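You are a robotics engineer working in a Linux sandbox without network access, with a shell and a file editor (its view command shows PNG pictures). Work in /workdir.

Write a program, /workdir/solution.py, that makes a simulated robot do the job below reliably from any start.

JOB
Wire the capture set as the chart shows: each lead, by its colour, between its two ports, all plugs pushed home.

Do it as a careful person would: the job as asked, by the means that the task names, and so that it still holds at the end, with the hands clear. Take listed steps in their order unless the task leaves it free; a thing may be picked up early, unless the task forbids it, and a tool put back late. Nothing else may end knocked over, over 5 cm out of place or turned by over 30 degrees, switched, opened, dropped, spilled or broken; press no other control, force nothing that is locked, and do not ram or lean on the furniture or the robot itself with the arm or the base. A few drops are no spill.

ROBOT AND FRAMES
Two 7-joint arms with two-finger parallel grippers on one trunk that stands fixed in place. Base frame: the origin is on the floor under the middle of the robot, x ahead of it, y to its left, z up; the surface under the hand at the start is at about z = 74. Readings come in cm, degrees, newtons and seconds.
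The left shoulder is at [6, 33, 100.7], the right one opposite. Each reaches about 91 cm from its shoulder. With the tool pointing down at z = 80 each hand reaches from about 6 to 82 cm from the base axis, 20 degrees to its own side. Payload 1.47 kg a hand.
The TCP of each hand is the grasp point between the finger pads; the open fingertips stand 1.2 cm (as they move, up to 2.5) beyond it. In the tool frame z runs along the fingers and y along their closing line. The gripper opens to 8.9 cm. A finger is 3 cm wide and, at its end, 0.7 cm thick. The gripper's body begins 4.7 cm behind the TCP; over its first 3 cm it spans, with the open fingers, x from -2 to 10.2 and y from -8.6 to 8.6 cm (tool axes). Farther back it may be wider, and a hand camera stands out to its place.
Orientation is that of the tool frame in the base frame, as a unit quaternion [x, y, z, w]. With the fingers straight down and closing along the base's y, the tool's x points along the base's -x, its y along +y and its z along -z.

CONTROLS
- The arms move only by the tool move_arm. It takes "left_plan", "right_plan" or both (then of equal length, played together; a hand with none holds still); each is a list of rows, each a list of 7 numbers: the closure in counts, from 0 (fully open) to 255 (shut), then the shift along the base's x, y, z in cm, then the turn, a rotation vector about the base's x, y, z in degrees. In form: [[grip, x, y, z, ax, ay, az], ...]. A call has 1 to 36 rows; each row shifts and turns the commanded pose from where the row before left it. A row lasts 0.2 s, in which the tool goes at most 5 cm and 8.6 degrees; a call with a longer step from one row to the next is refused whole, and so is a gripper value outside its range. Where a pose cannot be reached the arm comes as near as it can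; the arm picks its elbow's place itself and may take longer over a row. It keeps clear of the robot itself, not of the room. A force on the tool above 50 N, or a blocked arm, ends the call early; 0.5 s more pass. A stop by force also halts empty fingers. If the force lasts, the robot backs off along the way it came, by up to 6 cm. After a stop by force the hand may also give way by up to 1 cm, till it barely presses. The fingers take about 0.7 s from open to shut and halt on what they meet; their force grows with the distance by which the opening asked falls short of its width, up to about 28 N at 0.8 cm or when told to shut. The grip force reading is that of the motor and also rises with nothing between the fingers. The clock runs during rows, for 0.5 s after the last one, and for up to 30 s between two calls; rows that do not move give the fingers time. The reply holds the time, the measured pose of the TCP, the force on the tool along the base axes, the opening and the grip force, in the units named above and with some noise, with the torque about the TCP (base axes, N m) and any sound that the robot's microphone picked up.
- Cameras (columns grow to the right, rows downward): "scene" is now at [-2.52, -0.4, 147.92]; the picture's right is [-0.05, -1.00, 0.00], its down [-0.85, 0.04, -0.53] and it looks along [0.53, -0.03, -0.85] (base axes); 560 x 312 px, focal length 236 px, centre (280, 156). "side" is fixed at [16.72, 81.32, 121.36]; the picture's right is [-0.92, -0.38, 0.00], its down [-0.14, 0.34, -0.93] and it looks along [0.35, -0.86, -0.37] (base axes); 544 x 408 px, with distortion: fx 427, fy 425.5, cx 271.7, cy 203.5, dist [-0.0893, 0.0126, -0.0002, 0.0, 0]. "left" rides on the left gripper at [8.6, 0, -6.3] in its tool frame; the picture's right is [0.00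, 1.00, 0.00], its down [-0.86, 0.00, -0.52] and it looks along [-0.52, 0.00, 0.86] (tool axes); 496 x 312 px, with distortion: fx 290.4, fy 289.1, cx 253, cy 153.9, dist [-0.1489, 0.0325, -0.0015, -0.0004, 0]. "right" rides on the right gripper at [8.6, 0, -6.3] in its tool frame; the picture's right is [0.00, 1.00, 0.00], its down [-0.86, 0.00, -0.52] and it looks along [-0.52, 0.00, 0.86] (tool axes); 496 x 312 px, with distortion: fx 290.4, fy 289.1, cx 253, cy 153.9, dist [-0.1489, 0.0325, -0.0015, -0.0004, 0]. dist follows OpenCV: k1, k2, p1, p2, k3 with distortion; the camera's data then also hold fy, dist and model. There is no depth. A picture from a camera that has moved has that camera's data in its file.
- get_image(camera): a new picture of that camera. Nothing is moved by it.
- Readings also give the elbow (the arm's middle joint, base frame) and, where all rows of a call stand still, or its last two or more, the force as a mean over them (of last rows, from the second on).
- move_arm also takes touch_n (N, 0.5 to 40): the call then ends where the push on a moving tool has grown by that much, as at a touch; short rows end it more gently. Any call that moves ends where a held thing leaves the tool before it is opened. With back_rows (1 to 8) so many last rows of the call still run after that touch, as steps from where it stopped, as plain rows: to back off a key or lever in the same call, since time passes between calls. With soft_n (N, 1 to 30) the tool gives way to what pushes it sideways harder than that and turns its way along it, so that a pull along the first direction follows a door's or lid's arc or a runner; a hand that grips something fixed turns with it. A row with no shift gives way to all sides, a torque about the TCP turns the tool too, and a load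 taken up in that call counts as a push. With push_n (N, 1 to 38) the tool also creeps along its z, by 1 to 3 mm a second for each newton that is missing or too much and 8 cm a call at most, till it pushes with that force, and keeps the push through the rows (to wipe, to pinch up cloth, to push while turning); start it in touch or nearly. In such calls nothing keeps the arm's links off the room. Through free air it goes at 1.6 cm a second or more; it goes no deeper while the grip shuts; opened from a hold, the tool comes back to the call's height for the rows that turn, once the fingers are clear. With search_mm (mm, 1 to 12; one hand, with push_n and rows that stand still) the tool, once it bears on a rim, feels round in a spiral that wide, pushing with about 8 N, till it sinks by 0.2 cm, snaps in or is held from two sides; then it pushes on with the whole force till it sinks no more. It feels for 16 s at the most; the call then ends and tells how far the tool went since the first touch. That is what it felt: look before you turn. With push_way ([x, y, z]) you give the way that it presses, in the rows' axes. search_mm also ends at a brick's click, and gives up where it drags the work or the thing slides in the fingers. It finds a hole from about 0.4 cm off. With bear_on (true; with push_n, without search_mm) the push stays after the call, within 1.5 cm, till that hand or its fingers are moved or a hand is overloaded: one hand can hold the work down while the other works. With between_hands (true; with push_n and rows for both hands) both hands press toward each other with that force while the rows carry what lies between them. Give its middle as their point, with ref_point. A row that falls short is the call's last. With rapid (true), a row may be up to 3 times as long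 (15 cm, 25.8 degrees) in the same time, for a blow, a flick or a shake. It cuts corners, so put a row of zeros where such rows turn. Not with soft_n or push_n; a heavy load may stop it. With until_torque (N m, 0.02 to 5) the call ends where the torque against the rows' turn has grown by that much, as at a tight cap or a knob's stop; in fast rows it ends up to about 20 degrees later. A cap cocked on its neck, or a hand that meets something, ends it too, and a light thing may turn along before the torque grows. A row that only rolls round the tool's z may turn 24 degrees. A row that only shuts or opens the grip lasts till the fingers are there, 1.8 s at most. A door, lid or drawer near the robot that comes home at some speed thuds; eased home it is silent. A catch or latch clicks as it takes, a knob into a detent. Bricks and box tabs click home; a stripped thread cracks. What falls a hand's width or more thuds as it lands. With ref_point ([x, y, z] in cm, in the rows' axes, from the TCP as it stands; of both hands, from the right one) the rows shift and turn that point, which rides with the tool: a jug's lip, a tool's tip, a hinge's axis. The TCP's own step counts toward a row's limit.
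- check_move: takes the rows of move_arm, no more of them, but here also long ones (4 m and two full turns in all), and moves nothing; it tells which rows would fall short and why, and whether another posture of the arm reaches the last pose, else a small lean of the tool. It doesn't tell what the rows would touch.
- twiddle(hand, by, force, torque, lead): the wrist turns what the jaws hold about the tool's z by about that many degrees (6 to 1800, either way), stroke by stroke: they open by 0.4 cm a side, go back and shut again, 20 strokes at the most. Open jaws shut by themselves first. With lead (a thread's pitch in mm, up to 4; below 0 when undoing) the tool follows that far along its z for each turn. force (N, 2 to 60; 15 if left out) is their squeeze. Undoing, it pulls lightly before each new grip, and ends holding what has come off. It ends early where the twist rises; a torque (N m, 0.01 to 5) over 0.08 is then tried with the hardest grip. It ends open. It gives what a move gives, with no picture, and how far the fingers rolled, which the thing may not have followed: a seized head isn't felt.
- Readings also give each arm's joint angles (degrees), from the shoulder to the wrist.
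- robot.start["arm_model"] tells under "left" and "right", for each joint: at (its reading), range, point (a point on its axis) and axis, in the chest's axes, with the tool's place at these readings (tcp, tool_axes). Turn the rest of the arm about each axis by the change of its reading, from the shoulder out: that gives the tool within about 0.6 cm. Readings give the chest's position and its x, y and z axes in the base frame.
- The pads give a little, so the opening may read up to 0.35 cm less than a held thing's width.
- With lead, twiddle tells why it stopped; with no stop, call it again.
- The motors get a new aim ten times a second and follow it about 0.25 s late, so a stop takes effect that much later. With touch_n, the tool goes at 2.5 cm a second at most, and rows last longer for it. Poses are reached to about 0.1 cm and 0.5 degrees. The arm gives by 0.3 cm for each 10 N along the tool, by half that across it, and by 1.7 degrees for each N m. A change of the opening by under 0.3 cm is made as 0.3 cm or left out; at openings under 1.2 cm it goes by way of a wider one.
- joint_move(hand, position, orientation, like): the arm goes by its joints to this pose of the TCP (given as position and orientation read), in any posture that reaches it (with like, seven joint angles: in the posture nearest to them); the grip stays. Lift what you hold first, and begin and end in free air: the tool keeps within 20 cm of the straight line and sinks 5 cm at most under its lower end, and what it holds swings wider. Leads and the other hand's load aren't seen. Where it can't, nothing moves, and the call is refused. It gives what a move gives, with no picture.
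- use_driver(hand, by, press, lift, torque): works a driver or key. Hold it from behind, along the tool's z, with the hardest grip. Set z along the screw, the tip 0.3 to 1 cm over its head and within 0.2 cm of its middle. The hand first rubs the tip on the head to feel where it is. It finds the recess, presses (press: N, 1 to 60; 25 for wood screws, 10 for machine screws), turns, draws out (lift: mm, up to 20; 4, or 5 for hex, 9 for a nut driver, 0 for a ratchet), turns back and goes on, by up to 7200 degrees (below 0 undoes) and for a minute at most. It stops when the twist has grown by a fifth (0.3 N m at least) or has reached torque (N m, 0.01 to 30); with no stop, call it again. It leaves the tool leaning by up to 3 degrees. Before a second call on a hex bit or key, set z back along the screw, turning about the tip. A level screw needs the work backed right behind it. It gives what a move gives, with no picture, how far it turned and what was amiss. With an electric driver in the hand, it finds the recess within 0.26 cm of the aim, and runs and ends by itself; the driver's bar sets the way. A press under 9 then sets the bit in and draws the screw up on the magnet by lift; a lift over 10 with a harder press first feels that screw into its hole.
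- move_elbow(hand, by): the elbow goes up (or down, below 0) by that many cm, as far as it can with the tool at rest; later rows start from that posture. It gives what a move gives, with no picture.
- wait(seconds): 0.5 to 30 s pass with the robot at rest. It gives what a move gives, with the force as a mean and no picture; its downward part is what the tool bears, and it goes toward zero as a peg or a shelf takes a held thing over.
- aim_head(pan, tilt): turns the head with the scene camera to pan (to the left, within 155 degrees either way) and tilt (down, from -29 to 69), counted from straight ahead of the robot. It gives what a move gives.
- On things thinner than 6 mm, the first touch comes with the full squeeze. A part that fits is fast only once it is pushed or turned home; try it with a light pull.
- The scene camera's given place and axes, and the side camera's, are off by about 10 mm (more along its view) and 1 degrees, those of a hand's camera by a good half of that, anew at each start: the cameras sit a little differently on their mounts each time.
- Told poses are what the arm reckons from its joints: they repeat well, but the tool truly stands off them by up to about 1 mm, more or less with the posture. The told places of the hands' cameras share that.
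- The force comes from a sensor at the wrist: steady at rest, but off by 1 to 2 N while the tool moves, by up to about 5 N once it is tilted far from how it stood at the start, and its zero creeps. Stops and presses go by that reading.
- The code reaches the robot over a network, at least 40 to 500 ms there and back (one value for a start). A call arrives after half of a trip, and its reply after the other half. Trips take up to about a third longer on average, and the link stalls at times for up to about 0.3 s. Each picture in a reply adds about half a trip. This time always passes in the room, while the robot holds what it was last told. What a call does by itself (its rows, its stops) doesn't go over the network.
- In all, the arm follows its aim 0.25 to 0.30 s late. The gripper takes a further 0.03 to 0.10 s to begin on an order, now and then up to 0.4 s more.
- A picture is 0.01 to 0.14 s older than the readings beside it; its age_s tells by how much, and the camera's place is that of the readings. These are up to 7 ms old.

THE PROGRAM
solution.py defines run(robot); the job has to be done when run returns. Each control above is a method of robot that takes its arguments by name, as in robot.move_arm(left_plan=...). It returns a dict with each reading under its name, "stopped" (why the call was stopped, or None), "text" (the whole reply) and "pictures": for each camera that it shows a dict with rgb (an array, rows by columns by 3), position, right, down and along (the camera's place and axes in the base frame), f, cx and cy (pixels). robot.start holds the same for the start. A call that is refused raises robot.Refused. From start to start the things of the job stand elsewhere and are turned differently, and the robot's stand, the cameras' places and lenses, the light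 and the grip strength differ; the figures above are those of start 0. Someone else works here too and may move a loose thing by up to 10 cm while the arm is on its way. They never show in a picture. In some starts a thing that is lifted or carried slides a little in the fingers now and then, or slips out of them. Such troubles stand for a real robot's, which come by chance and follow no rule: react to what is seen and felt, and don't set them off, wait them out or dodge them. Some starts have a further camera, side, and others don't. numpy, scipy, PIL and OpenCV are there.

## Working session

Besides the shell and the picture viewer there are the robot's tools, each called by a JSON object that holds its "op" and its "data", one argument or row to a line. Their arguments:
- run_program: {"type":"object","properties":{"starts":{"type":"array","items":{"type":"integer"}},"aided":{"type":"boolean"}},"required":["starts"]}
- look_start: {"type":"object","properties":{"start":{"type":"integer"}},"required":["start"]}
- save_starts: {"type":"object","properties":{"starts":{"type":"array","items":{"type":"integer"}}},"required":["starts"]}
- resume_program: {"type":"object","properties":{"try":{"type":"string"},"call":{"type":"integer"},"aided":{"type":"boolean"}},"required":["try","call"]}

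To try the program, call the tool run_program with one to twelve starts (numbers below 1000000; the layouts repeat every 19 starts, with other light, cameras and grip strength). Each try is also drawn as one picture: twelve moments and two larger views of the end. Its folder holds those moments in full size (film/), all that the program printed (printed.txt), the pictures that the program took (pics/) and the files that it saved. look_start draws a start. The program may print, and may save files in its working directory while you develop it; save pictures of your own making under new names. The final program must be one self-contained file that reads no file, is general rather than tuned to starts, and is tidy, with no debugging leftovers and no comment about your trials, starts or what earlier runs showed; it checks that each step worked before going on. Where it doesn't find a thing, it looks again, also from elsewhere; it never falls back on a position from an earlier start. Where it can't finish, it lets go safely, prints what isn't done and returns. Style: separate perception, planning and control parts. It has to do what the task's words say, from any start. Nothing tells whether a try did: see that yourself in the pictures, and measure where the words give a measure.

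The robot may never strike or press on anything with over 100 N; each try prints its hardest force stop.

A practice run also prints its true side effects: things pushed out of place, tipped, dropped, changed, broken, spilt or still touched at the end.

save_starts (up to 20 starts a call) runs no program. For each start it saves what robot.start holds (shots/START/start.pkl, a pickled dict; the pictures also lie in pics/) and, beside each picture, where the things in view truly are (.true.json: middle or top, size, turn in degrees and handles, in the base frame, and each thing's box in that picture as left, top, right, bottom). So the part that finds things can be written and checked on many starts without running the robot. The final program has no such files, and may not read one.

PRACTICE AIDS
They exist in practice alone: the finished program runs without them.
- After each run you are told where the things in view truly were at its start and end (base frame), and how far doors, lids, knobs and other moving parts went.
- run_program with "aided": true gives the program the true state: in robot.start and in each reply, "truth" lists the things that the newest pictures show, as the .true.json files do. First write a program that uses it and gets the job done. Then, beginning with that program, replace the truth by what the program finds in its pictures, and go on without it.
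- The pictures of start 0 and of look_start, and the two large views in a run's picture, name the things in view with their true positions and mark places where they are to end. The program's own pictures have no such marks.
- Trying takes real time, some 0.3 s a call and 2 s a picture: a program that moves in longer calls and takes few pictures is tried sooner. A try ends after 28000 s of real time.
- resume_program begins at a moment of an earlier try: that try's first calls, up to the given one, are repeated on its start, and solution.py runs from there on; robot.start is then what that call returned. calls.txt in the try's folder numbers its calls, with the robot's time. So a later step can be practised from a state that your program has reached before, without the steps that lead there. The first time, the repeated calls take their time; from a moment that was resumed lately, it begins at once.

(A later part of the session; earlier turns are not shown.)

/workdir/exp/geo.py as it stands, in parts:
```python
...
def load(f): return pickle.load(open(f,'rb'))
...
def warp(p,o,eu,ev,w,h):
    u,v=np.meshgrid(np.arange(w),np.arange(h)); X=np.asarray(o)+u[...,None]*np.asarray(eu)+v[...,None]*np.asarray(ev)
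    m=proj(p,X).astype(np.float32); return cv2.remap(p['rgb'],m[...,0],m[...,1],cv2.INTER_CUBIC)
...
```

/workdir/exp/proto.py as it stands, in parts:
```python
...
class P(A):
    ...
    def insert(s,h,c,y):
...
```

View /workdir/v/a.png

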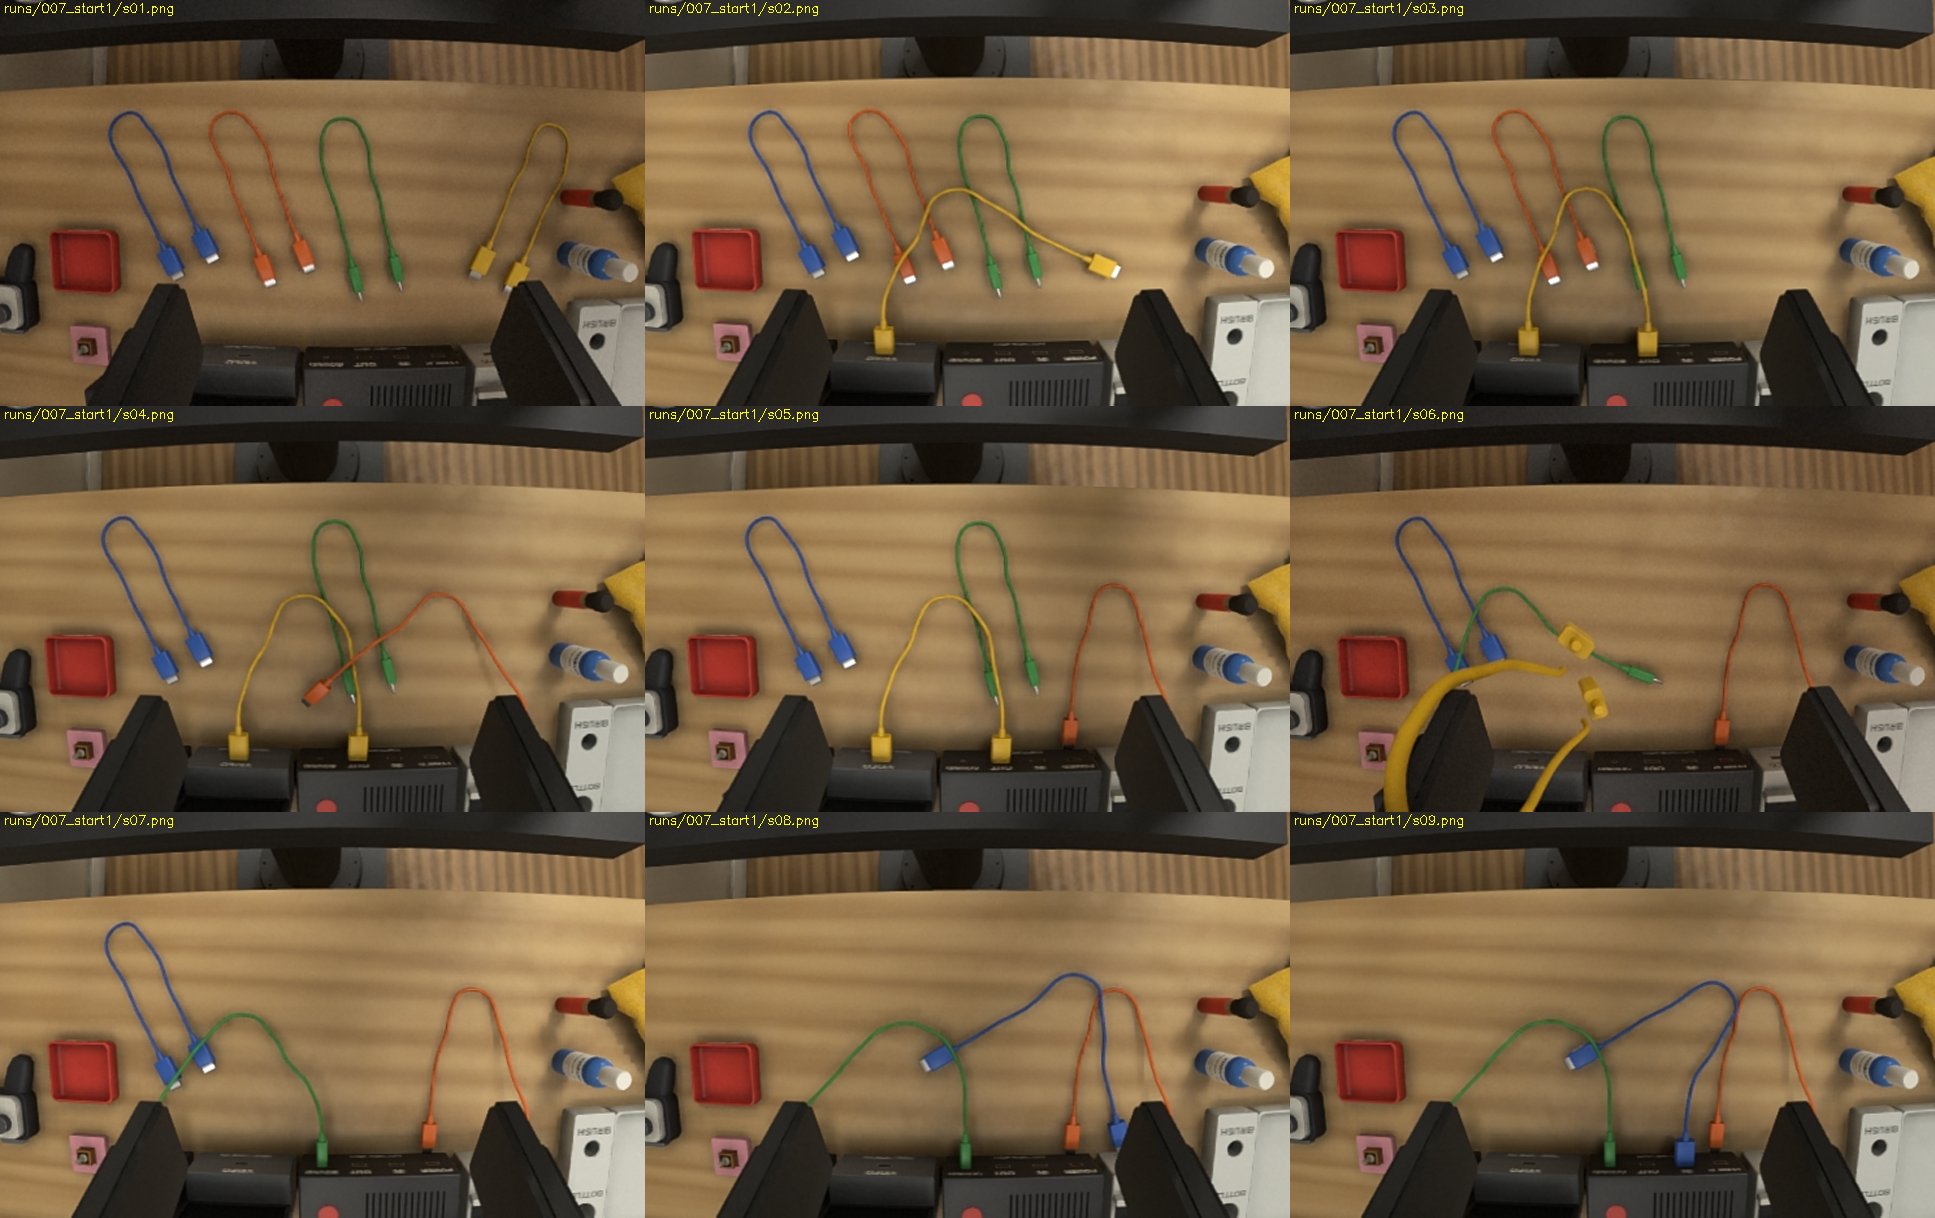

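View /workdir/v/b.png

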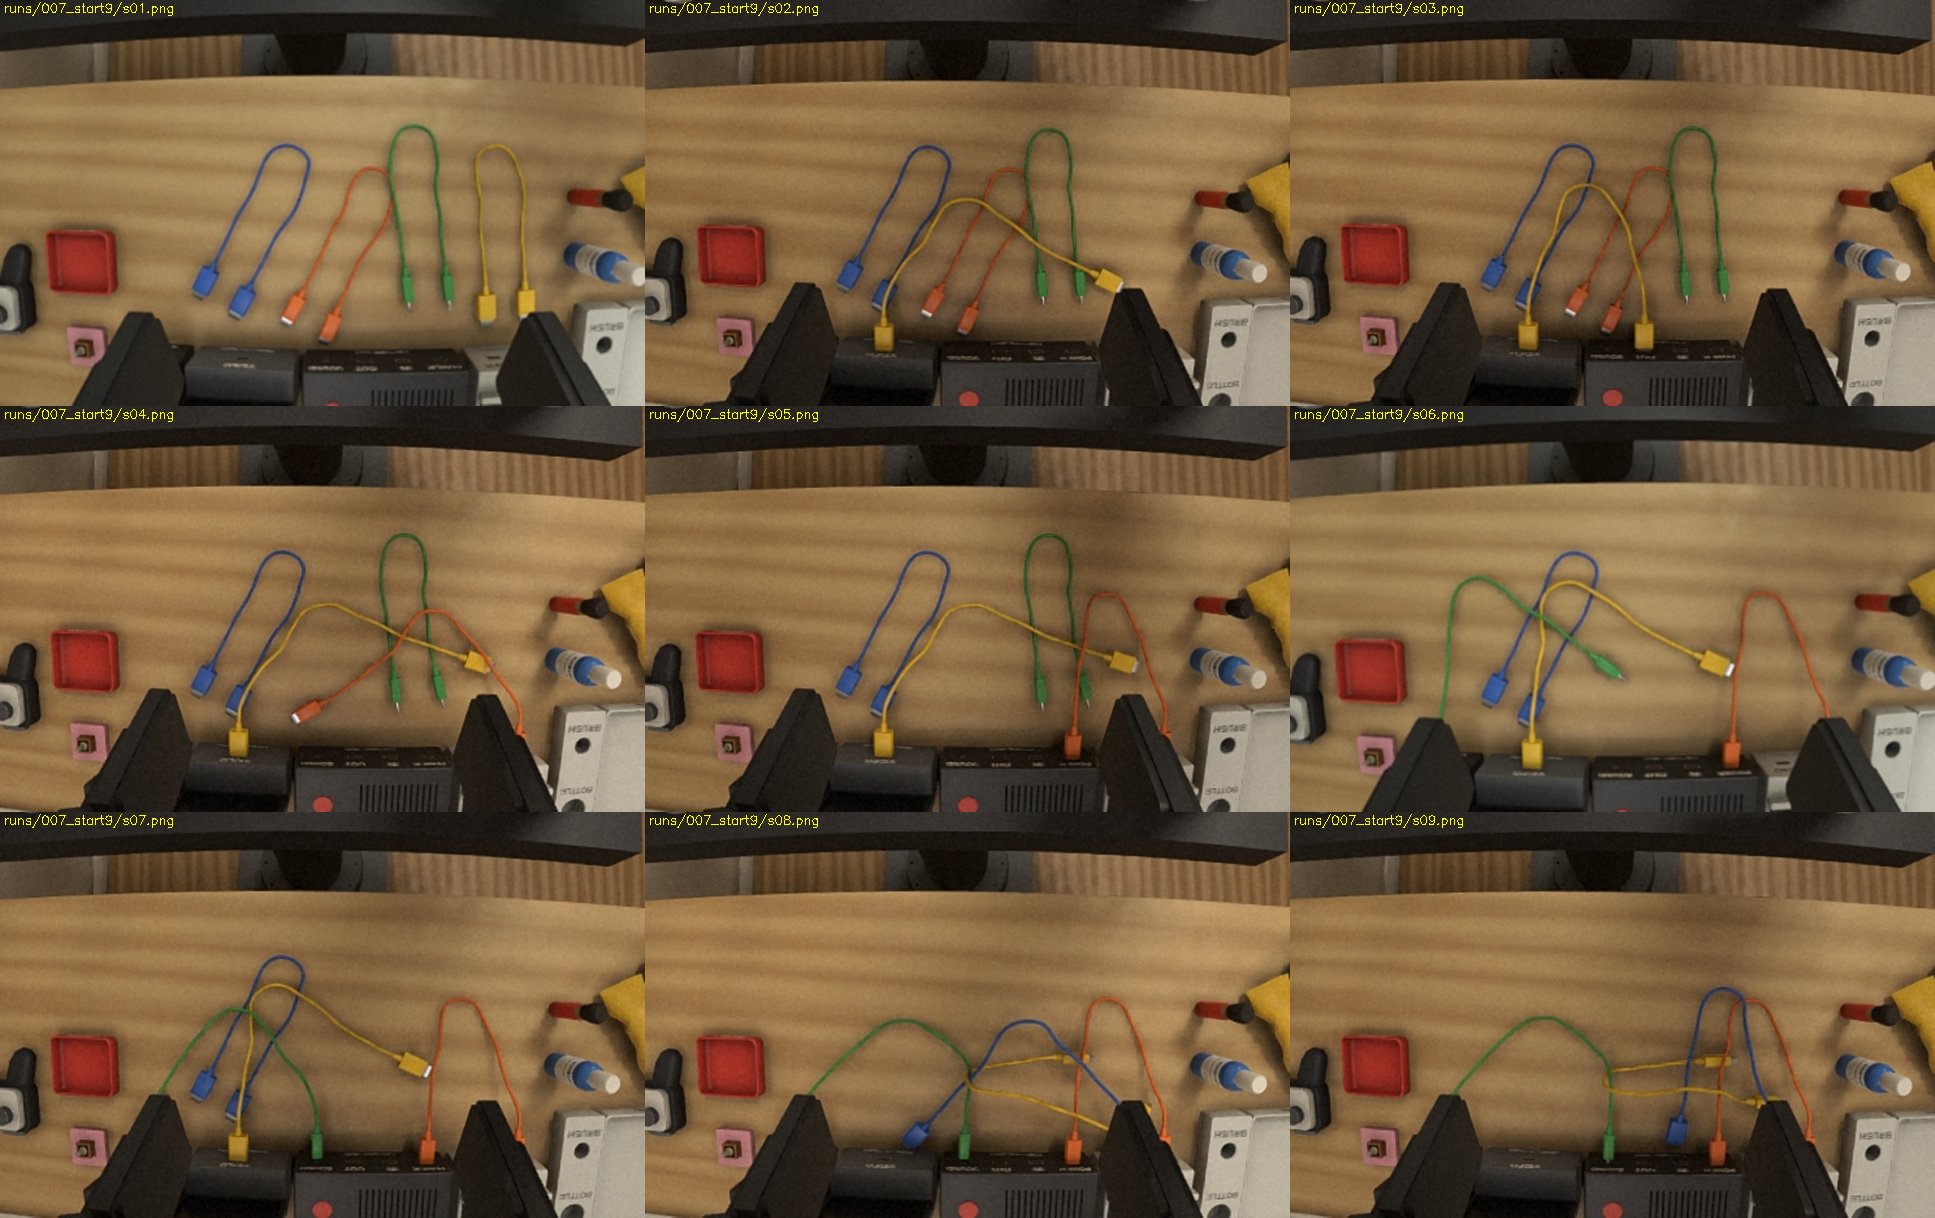

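```bash
cd /workdir; cat > t1.py <<'E'
import sys; sys.path.insert(0,'exp')
from geo import *; from offs import *; from mont import mont
np.set_printoptions(precision=2,suppress=True,linewidth=200)
def feat(rgb):
    L=np.log(rgb.astype(np.float32)+6); return np.stack([L[...,0]-L[...,1],L[...,1]-L[...,2],L[...,1]],-1)
canvas=np.zeros((900,1200,3),np.uint8)
raw=np.zeros((900,1200,3),np.uint8)
for s in range(19):
    st=load(f'shots/{s}/start.pkl'); o=off(s)
    for c in ('left','right'):
        p=st['pictures'][c]
        top=warp(p,[25+o[0],30+o[1],74.5],[0,-.12,0],[.12,0,0],400,235)
        ok=top.sum(-1)>60
        F=feat(top); w=np.median(F[ok],0)
        if s<6 or 1: print(s,c,np.median(top[ok],0),end='; ')
        G=(F-w)[ok]; col=top[ok]
        for cv,GG in ((canvas,G),(raw,F[ok])):
            xi=np.clip((600+GG[:,0]*380).astype(int),0,1199); yi=np.clip((380-GG[:,1]*250+(200 if cv is raw else 0)).astype(int),0,899)
            cv[yi,xi]=col
for k in range(-3,4):
    cv2.line(canvas,(600+k*190,0),(600+k*190,900),(60,60,60)); cv2.line(canvas,(0,380-k*125),(1200,380-k*125),(60,60,60))
cv2.imwrite('v/a.png',canvas[...,::-1])
E
python3 t1.py
```

```text
0 left [125.  96.  61.]; 0 right [144. 111.  74.]; 1 left [144. 115.  77.]; 1 right [129. 100.  68.]; 2 left [160. 132.  89.]; 2 right [nan nan nan]; 3 left [133. 103.  70.]; 3 right [117.  93.  64.]; 4 left [128.  99.  64.]; 4 right [111.  90.  63.]; 5 left [140. 107.  65.]; 5 right [141. 108.  69.]; 6 left [90. 71. 47.]; 6 right [116.  90.  60.]; 7 left [122.  94.  64.]; 7 right [118.  92.  63.]; 8 left [161. 128.  84.]; 8 right [180. 140.  93.]; 9 left [157. 120.  76.]; 9 right [157. 127.  86.]; 10 left [126.  92.  59.]; 10 right [137. 104.  69.]; 11 left [102.  81.  52.]; 11 right [140. 118.  83.]; 12 left [145.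 111.  72.]; 12 right [120.  91.  60.]; 13 left [146. 109.  73.]; 13 right [117.  90.  60.]; 14 left [149. 116.  77.]; 14 right [135. 103.  67.]; 15 left [127.  95.  57.]; 15 right [123.  94.  61.]; 16 left [152.5 117.   71. ]; 16 right [173. 131.  83.]; 17 left [132. 104.  72.]; 17 right [125. 106.  74.]; 18 left [101.  79.  52.]; 18 right [133. 100.  63.]; 
numpy/_core/fromnumeric.py:3860: RuntimeWarning: Mean of empty slice.
  return _methods._mean(a, axis=axis, dtype=dtype,
numpy/_core/_methods.py:136: RuntimeWarning: invalid value encountered in divide
  ret = um.true_divide(
```

View /workdir/v/a.png

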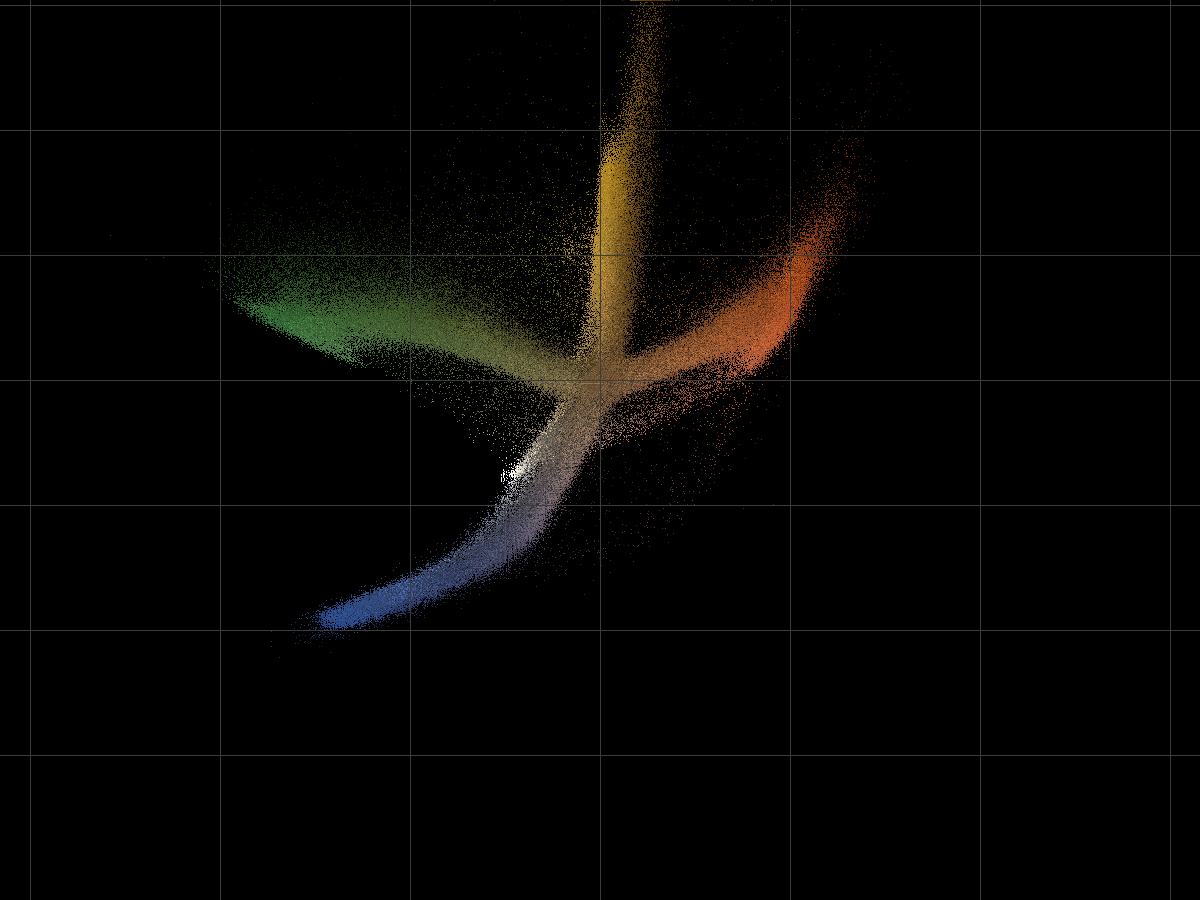

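```bash
cd /workdir; ls; ls exp runs v | head -100; cat exp/lib.py; cat exp/proto.py; cat exp/geo.py; cat exp/offs.py
```

```text
exp
mont.py
pics
runs
shots
solution.py
start0
t1.py
tab.py
v
exp:
geo.py
lib.py
offs.py
proto.py

runs:
002_start0
003_start0
004_start0
005_start0
006_start0
007_start1
007_start9

v:
a.png
b.png
c.png
import numpy as np, cv2, pickle, time
from scipy.spatial.transform import Rotation as Rot
def toolR(yaw=0,pitch=0,roll=0):
    return (Rot.from_euler('z',yaw,degrees=True)*Rot.from_euler('x',roll,degrees=True)*Rot.from_euler('y',-pitch,degrees=True)*Rot.from_quat([0,1,0,0]))
class A:
    def __init__(s,robot):
        s.r=robot; s.last=robot.start; s.g={'left':0,'right':0}; s.n=0
    def pose(s,h): return np.array(s.last[h+'_position']),Rot.from_quat(s.last[h+'_orientation'])
    def go(s,h,p,R=None,g=None,step=4.,rstep=8.,hold=0,show=True,**kw):
        p0,R0=s.pose(h)
        if R is None: R=R0
        if g is not None: s.g[h]=g
        d=np.array(p,float)-p0; rv=(R*R0.inv()).as_rotvec(degrees=True)
        n=int(max(1,np.ceil(np.linalg.norm(d)/step),np.ceil(np.linalg.norm(rv)/rstep)))
        rows=[[s.g[h],*(d/n),*(rv/n)]]*n+[[s.g[h],0,0,0,0,0,0]]*hold
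        rows=[[float(x) for x in r] for r in rows]
        return s.call('move_arm',show=show,**{h+'_plan':rows},**kw)
    def call(s,name,show=True,**kw):
        t=time.time()
        r=getattr(s.r,name)(**kw)
        if 'left_position' in r: s.last=r
        if show: print('---',name,{k:v for k,v in kw.items() if 'plan' not in k},'%.1fs'%(time.time()-t),list(r.get('pictures',{})),'\n',r['text'])
        return r
    def pic(s,c,name):
        r=s.r.get_image(camera=c); p=r['pictures'][c]
        p=dict(p); p['state']={k:v for k,v in s.last.items() if k!='pictures'}; p['truth']=r.get('truth')
        pickle.dump(p,open(name+'.pkl','wb')); cv2.imwrite(name+'.png',p['rgb'][...,::-1]); return p
def brief(r,h):
    print('t',r.get('clock'),'pos',r[h+'_position'],'F',r[h+'_contact_force'],'M',r[h+'_moment'],'gap',r[h+'_finger_gap'],'gf',r[h+'_grasp_force'],'stopped',r['stopped'],{k:v for k,v in r.items() if not k.startswith(('left','right','chest','head','truth','pict','text','clock','stopped'))})
    extra=[l for l in r['text'].split('\n') if not l.startswith(('left','right','chest','head','clock'))]
    if extra: print('   ',extra)
def plugs(r,col=None):
    return [(t['name'],t['centre'],t['yaw'],t['tilt'],t['foot_top_z']) for t in r['truth'] if 'plug' in t['name'] and (col is None or col in t['name'])]
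def fk(m,q):
    R=np.eye(3); t=np.zeros(3); pts=[]; axs=[]
    for a,p,d in zip(m['axis'],m['point'],np.radians(np.array(q)-m['at'])):
        a=np.array(a)/np.linalg.norm(a); p=np.array(p)
        pts.append(R@p+t); axs.append(R@a)
        Q=Rot.from_rotvec(a*d).as_matrix(); t=R@(p-Q@p)+t; R=R@Q
    return R@m['tcp']+t, R@np.array(m['tool_axes']).T, np.array(pts), np.array(axs)
def ik(m,p,R,q0,chest):
    from scipy.optimize import least_squares
    def res(q):
        P,Q,_,_=fk(m,q)
        return np.r_[P+chest-p, Rot.from_matrix(Q@R.as_matrix().T).as_rotvec(degrees=True)*.3, q[2]*.02,(q-q0)*1e-4]
    lo,hi=np.array(m['range']).T
    r=least_squares(res,q0,bounds=(lo+3,hi-3)); return r.x,np.abs(r.fun[:6]).max()
PORTY={'orange':(28.45,17.55),'blue':(23.65,13.35),'yellow':(9.15,-4.25),'green':(4.95,-14.5)}
DIM={'orange':(1.7,1.1,3.9,0.9),'blue':(2.1,1.2,3.9,0.9),'yellow':(2.1,1.2,3.9,0.9),'green':(1.2,1.2,4.4,1.4)}
SG={'left':1,'right':-1}
def cnt(gap): return float(np.interp(gap,[0,1.56,2.63,3.67,5.38,8.87],[253,210,180,150,100,0]))
class P(A):
    def __init__(s,robot):
        super().__init__(robot); s.k=0; s.active=None
    def home(s,h):
        p,R=s.pose(h)
        if p[2]<100: s.go(h,[p[0],p[1],100],show=False)
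        try: s.call('joint_move',hand=h,position=[34,38*SG[h],116],orientation=list(toolR(25*SG[h],0).as_quat()),like=[50,-30,-35,110,-20,90,-140],show=False)
        except s.r.Refused as e: print('refused',e)
    def use(s,h):
        if s.active!=h and s.active: s.home(s.active)
        s.active=h
    def mv(s,h,p,R=None,**kw):
        r=s.go(h,p,R,show=False,**kw)
        if r['stopped'] and 'touch_n' not in kw: print('STOP',h,p,r['stopped'])
        return r
    def survey(s,h):
        s.use(h); p,R=s.pose(h)
        if p[2]<95: s.mv(h,[p[0],p[1],95])
        s.mv(h,[40+s.o[0],6+s.o[1],108],toolR(0,-28),g=0,hold=1)
        s.k+=1; s.T=s.pic(h,'s%02d'%s.k)['truth']
        print(s.k,[(t['name'][:2],*np.round(np.array(t['centre'])-[*s.o,0],1).tolist(),t['yaw']+90,t['tilt']) for t in s.T if 'plug' in t['name']])
    def loose(s,c): return [t for t in s.T if t['name']==c+' plug' and t['centre'][2]<76.5]
    def reach(s,h,p,R): return np.linalg.norm(np.array(p)-24.7*R.as_matrix()[:,2]-[6,33*SG[h],100.7])
    def tcp(s,c,centre,yaw):
        w,hh,L,tip=DIM[c]; u=np.array([np.cos(np.radians(yaw)),np.sin(np.radians(yaw)),0])
        return np.array(centre)+u*(L/2-tip-2.35)+[0,0,2.95-hh/2]
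    def grab(s,h,c,t):
        yaw=t['yaw']+90; yaw=(yaw+180)%360-180
        if h=='left' and yaw<-70: yaw+=360
        if h=='right' and yaw>70: yaw-=360
        ce=np.array(t['centre']); ce[2]=74+DIM[c][1]/2
        p=s.tcp(c,ce,yaw); g=cnt(DIM[c][0]+1.2)
        s.mv(h,p+[0,0,14],toolR(yaw/2,0),g=g)
        s.mv(h,p+[0,0,8],toolR(yaw,15),g=g)
        s.mv(h,p+[0,0,2],toolR(yaw,15),step=2)
        r=s.mv(h,p,toolR(yaw,15),step=.5,touch_n=5); 
        if r['stopped']: brief(r,h)
        r=s.call('move_arm',**{h+'_plan':[[255,0,0,0,0,0,0]]*2},show=False); s.g[h]=255; print('gap',r[h+'_finger_gap'])
        s.mv(h,p+[0,0,9],step=2); s.yaw=yaw
    def insert(s,h,c,y):
        w,hh,L,tip=DIM[c]
        home=s.tcp(c,[55+s.o[0]+tip-L/2,y+s.o[1],77.35],0)
        pre=home-[tip+.4,0,0]
        p,_=s.pose(h)
        s.mv(h,(p+pre+[-3,0,7])/2,toolR(s.yaw/2,15),step=2.5)
        s.mv(h,pre+[-3,0,7],toolR(0,15),step=2.5)
        s.mv(h,pre+[-1,0,0],toolR(0,15),step=2)
        s.mv(h,pre,toolR(0,15),step=.5,hold=1)
        q=s.pic(h,'i%02d'%s.k); print(plugs(q,c))
        r=s.call('move_arm',**{h+'_plan':[[255,0,0,0,0,0,0]]*3},push_n=25,push_way=[1,0,0],search_mm=5,show=False); brief(r,h)
        if 'heard' not in r:
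            r=s.call('move_arm',**{h+'_plan':[[255,0,0,0,0,0,0]]*8},push_n=30,push_way=[1,0,0],show=False); brief(r,h)
            f=-r[h+'_contact_force'][0]
            s.call('move_arm',**{h+'_plan':[[255,-f*.055/3,0,0,0,0,0]]*3},show=False); brief(s.last,h)
        print('home',home)
        g=cnt(w+.8); s.g[h]=g
        s.call('move_arm',**{h+'_plan':[[g,0,0,0,0,0,0]]*2},show=False)
        p,_=s.pose(h); s.mv(h,p+[-1,0,4],step=1.5); s.mv(h,p+[-5,0,12])
    def wire(s,c):
        for k in range(2):
            L=sorted(s.loose(c),key=lambda t:-t['centre'][1])
            if not L: print('no plug',c); return
            right=c in('yellow','green')
            if k==0: t=L[-1] if right else L[0]; y=PORTY[c][1] if right else PORTY[c][0]
            else: t=L[0]; y=PORTY[c][0] if right else PORTY[c][1]
            cost=lambda h:max(s.reach(h,np.array(t['centre'])+[0,0,2],toolR(t['yaw']+90,15)),s.reach(h,[53+s.o[0],y+s.o[1],79.6],toolR(0,15)))
            h=min(SG,key=cost); print('==',c,k,h,cost(h))
            s.use(h); s.grab(h,c,t); s.insert(h,c,y); s.survey(h)
def offset(robot):
    REF={'lens brush':(37,34),'red scrap tray':(45,-24.5),'worn stick module':(56,-25),'small spray bottle':(44,34.5)}
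    for t in robot.start['truth']:
        if t['name'] in REF: return np.array(t['centre'][:2])-REF[t['name']]
import numpy as np, cv2, pickle
def load(f): return pickle.load(open(f,'rb'))
def KD(p): return np.array([[p['f'],0,p['cx']],[0,p.get('fy',p['f']),p['cy']],[0,0,1.]]), np.array(p.get('dist',[0]*5),float)
def Rm(p): return np.array([p['right'],p['down'],p['along']],float)
def proj(p,X):
    X=np.asarray(X,float); c=(X-p['position'])@Rm(p).T
    x=c[...,0]/c[...,2]; y=c[...,1]/c[...,2]; K,D=KD(p); r2=x*x+y*y
    k=1+D[0]*r2+D[1]*r2*r2+D[4]*r2**3
    xd=x*k+2*D[2]*x*y+D[3]*(r2+2*x*x); yd=y*k+D[2]*(r2+2*y*y)+2*D[3]*x*y
    return np.stack([K[0,0]*xd+K[0,2],K[1,1]*yd+K[1,2]],-1)
def ray(p,uv):
    K,D=KD(p); n=cv2.undistortPoints(np.asarray(uv,float).reshape(-1,1,2),K,D).reshape(-1,2)
    d=np.c_[n,np.ones(len(n))]@Rm(p); return d/np.linalg.norm(d,axis=1)[:,None]
def hit(p,uv,ax,v):
    d=ray(p,uv); return p['position']+d*((v-p['position'][ax])/d[:,ax])[:,None]
def warp(p,o,eu,ev,w,h):
    u,v=np.meshgrid(np.arange(w),np.arange(h)); X=np.asarray(o)+u[...,None]*np.asarray(eu)+v[...,None]*np.asarray(ev)
    m=proj(p,X).astype(np.float32); return cv2.remap(p['rgb'],m[...,0],m[...,1],cv2.INTER_CUBIC)
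def tri(obs):
    A=np.zeros((3,3)); b=np.zeros(3)
    for p,uv in obs:
        d=ray(p,uv)[0]; M=np.eye(3)-np.outer(d,d); A+=M; b+=M@p['position']
    return np.linalg.solve(A,b)
import json,glob,numpy as np
REF={'lens brush':(37,34),'red scrap tray':(45,-24.5),'worn stick module':(56,-25),'small spray bottle':(44,34.5)}
def things(s):
    T={}
    for f in glob.glob(f'/workdir/shots/{s}/pics/*.true.json'):
        for t in json.load(open(f))['things']: T[(t['name'],tuple(t['centre']))]=t
    return list(T.values())
def off(s):
    for t in things(s%19):
        if t['name'] in REF: return np.array(t['centre'][:2])-REF[t['name']]
```

View /workdir/start0/pics/000_scene.png

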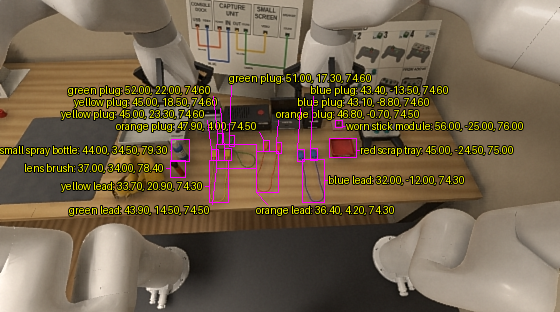

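```bash
cd /workdir; cat mont.py; ls runs/007_start1 runs/007_start9 runs/002_start0 runs/004_start0; python3 mont.py v/a.png 3 1 runs/007_start1/s0*.png; cat shots/0/pics/000_scene.true.json | head -c 3500
```

```text
import sys, cv2, numpy as np
def mont(files, out, cols=2, scale=1.0, labels=None):
    ims=[cv2.imread(f) if isinstance(f,str) else f for f in files]
    ims=[cv2.resize(i,None,fx=scale,fy=scale,interpolation=cv2.INTER_CUBIC) for i in ims]
    h=max(i.shape[0] for i in ims); w=max(i.shape[1] for i in ims)
    rows=(len(ims)+cols-1)//cols
    M=np.zeros((rows*h,cols*w,3),np.uint8)
    for k,i in enumerate(ims):
        r,c=divmod(k,cols); M[r*h:r*h+i.shape[0],c*w:c*w+i.shape[1]]=i
        lab=labels[k] if labels else (files[k][-28:] if isinstance(files[k],str) else str(k))
        cv2.putText(M,lab,(c*w+3,r*h+12),0,0.42,(0,255,255),1)
    cv2.imwrite(out,M)
if __name__=='__main__':
    mont(sys.argv[4:],sys.argv[1],int(sys.argv[2]),float(sys.argv[3]))
runs/002_start0:
a0.pkl
a0.png
b0.pkl
b0.png
b1.pkl
b1.png
b2.pkl
b2.png
b3.pkl
b3.png
b4.pkl
b4.png
c0.pkl
c0.png
c1.pkl
c1.png
c2.pkl
c2.png
calls.txt
film
film.png
pics
printed.txt
solution.py

runs/004_start0:
a0.pkl
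a0.png
a1.pkl
a1.png
a2.pkl
a2.png
a3.pkl
a3.png
a4.pkl
a4.png
a5.pkl
a5.png
a6.pkl
a6.png
a7.pkl
a7.png
a8.pkl
a8.png
calls.txt
film
film.png
pics
printed.txt
solution.py

runs/007_start1:
calls.txt
film
film.png
i01.pkl
i01.png
i02.pkl
i02.png
i03.pkl
i03.png
i04.pkl
i04.png
i05.pkl
i05.png
i06.pkl
i06.png
i07.pkl
i07.png
i08.pkl
i08.png
pics
printed.txt
s01.pkl
s01.png
s02.pkl
s02.png
s03.pkl
s03.png
s04.pkl
s04.png
s05.pkl
s05.png
s06.pkl
s06.png
s07.pkl
s07.png
s08.pkl
s08.png
s09.pkl
s09.png
solution.py

runs/007_start9:
calls.txt
film
film.png
i01.pkl
i01.png
i02.pkl
i02.png
i03.pkl
i03.png
i04.pkl
i04.png
i05.pkl
i05.png
i06.pkl
i06.png
i07.pkl
i07.png
i08.pkl
i08.png
pics
printed.txt
s01.pkl
s01.png
s02.pkl
s02.png
s03.pkl
s03.png
s04.pkl
s04.png
s05.pkl
s05.png
s06.pkl
s06.png
s07.pkl
s07.png
s08.pkl
s08.png
s09.pkl
s09.png
solution.py
{"time_s": 0.0, "things": [{"name": "orange lead", "centre": [36.4, 4.2, 74.3], "corners": [[29.2, 3.7, 74.2], [44.1, -0.1, 74.5], [45.2, 4.6, 74.5], [29.7, 6.9, 74.2]], "top_z": 74.6, "box": [256, 151, 278, 192]}, {"name": "orange plug", "centre": [47.9, 4.0, 74.5], "size": [1.7, 1.1, 3.9], "yaw": -103.0, "tilt": 90, "foot_top_z": [74.0, 75.1], "box": [263, 140, 269, 151]}, {"name": "orange plug", "centre": [46.8, -0.7, 74.5], "size": [1.7, 1.1, 3.9], "yaw": -103.0, "tilt": 90, "foot_top_z": [74.0, 75.1], "box": [276, 142, 281, 153]}, {"name": "blue lead", "centre": [32.0, -12.0, 74.3], "corners": [[24.9, -11.0, 74.2], [25.4, -14.5, 74.2], [40.7, -13.8, 74.6], [40.3, -9.0, 74.6]], "top_z": 74.6, "box": [302, 159, 324, 202]}, {"name": "blue plug", "centre": [43.1, -8.8, 74.6], "size": [2.1, 1.2, 3.9], "yaw": -86.0, "tilt": 90, "foot_top_z": [74.0, 75.2], "box": [297, 149, 304, 161]}, {"name": "blue plug", "centre": [43.4, -13.5,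 74.6], "size": [2.1, 1.2, 3.9], "yaw": -86.0, "tilt": 90, "foot_top_z": [74.0, 75.2], "box": [310, 148, 317, 160]}, {"name": "yellow lead", "centre": [33.7, 20.9, 74.3], "corners": [[26.6, 22.0, 74.2], [26.8, 18.8, 74.2], [42.2, 18.5, 74.6], [42.3, 23.3, 74.6]], "top_z": 74.6, "box": [209, 160, 228, 202]}, {"name": "yellow plug", "centre": [45.0, 23.3, 74.6], "size": [2.1, 1.2, 3.9], "yaw": -90.0, "tilt": 90, "foot_top_z": [74.0, 75.2], "box": [211, 149, 218, 160]}, {"name": "yellow plug", "centre": [45.0, 18.5, 74.6], "size": [2.1, 1.2, 3.9], "yaw": -90.0, "tilt": 90, "foot_top_z": [74.0, 75.2], "box": [224, 148, 231, 160]}, {"name": "green lead", "centre": [43.9, 14.5, 74.5], "corners": [[38.6, 10.2, 74.2], [41.8, 8.2, 74.2], [49.1, 22.6, 74.6], [48.1, 22.7, 74.6]], "top_z": 75.1, "box": [216, 144, 256, 168]}, {"name": "green plug", "centre": [52.0, 22.0, 74.6], "size": [1.2, 1.2, 4.4], "yaw": -103.0, "tilt": 90, "foot_top_z": [74.0, 75.2], "box": [217, 133, 222, 144]}, {"name": "green plug", "centre": [51.0, 17.3, 74.6], "size": [1.2, 1.2, 4.4], "yaw": -101.0, "tilt": 90, "foot_top_z": [74.0, 75.2], "box": [229, 135, 234, 146]}, {"name": "lens brush", "centre": [37.0, 34.0, 78.4], "size": [2.3, 2.3, 8.8], "yaw": -90.0, "tilt": 0, "foot_top_z": [74.0, 82.8], "box": [170, 160, 185, 177]}, {"name": "small spray bottle", "centre": [44.0, 34.5, 79.3], "size": [3.2, 3.2, 10.6], "yaw": -90.0, "tilt": 0, "foot_top_z": [74.0, 84.6], "box": [171, 139, 189, 161]}, {"name": "red scrap tray", "centre": [45.0, -24.5, 75.0], "size": [8.5, 7.5, 2.0], "yaw": -90.0, "tilt": 0, "foot_top_z": [74.0, 76.0], "box": [329, 138, 356, 157]}, {"name": "worn stick module", "centre": [56.0, -25.0, 76.0], "size": [2.0, 2.0, 2.8], "yaw": -90.0, "tilt": 0, "foot_top_z": [74.6, 77.4], "box": [335, 120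, 342, 127]}]}
```

View /workdir/v/a.png

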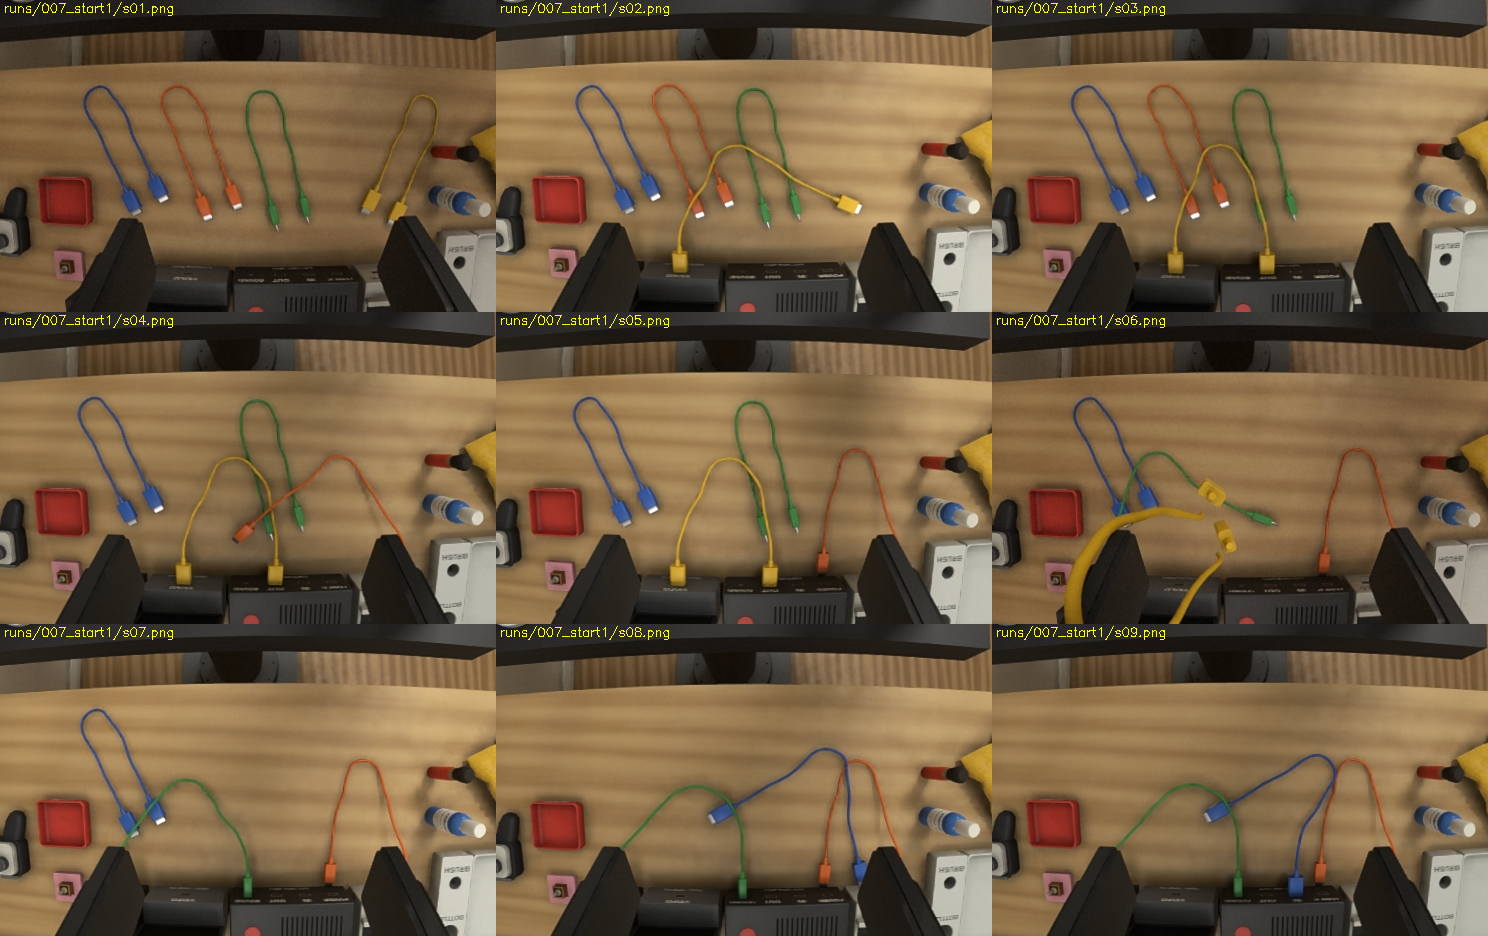

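```bash
cd /workdir; ls runs/003_start0; python3 mont.py v/a.png 3 1 runs/003_start0/a*.png; python3 mont.py v/b.png 3 1 runs/004_start0/a*.png
```

```text
a0.pkl
a0.png
a1.pkl
a1.png
a2.pkl
a2.png
a3.pkl
a3.png
a4.pkl
a4.png
a5.pkl
a5.png
a6.pkl
a6.png
a7.pkl
a7.png
calls.txt
film
film.png
pics
printed.txt
solution.py
```

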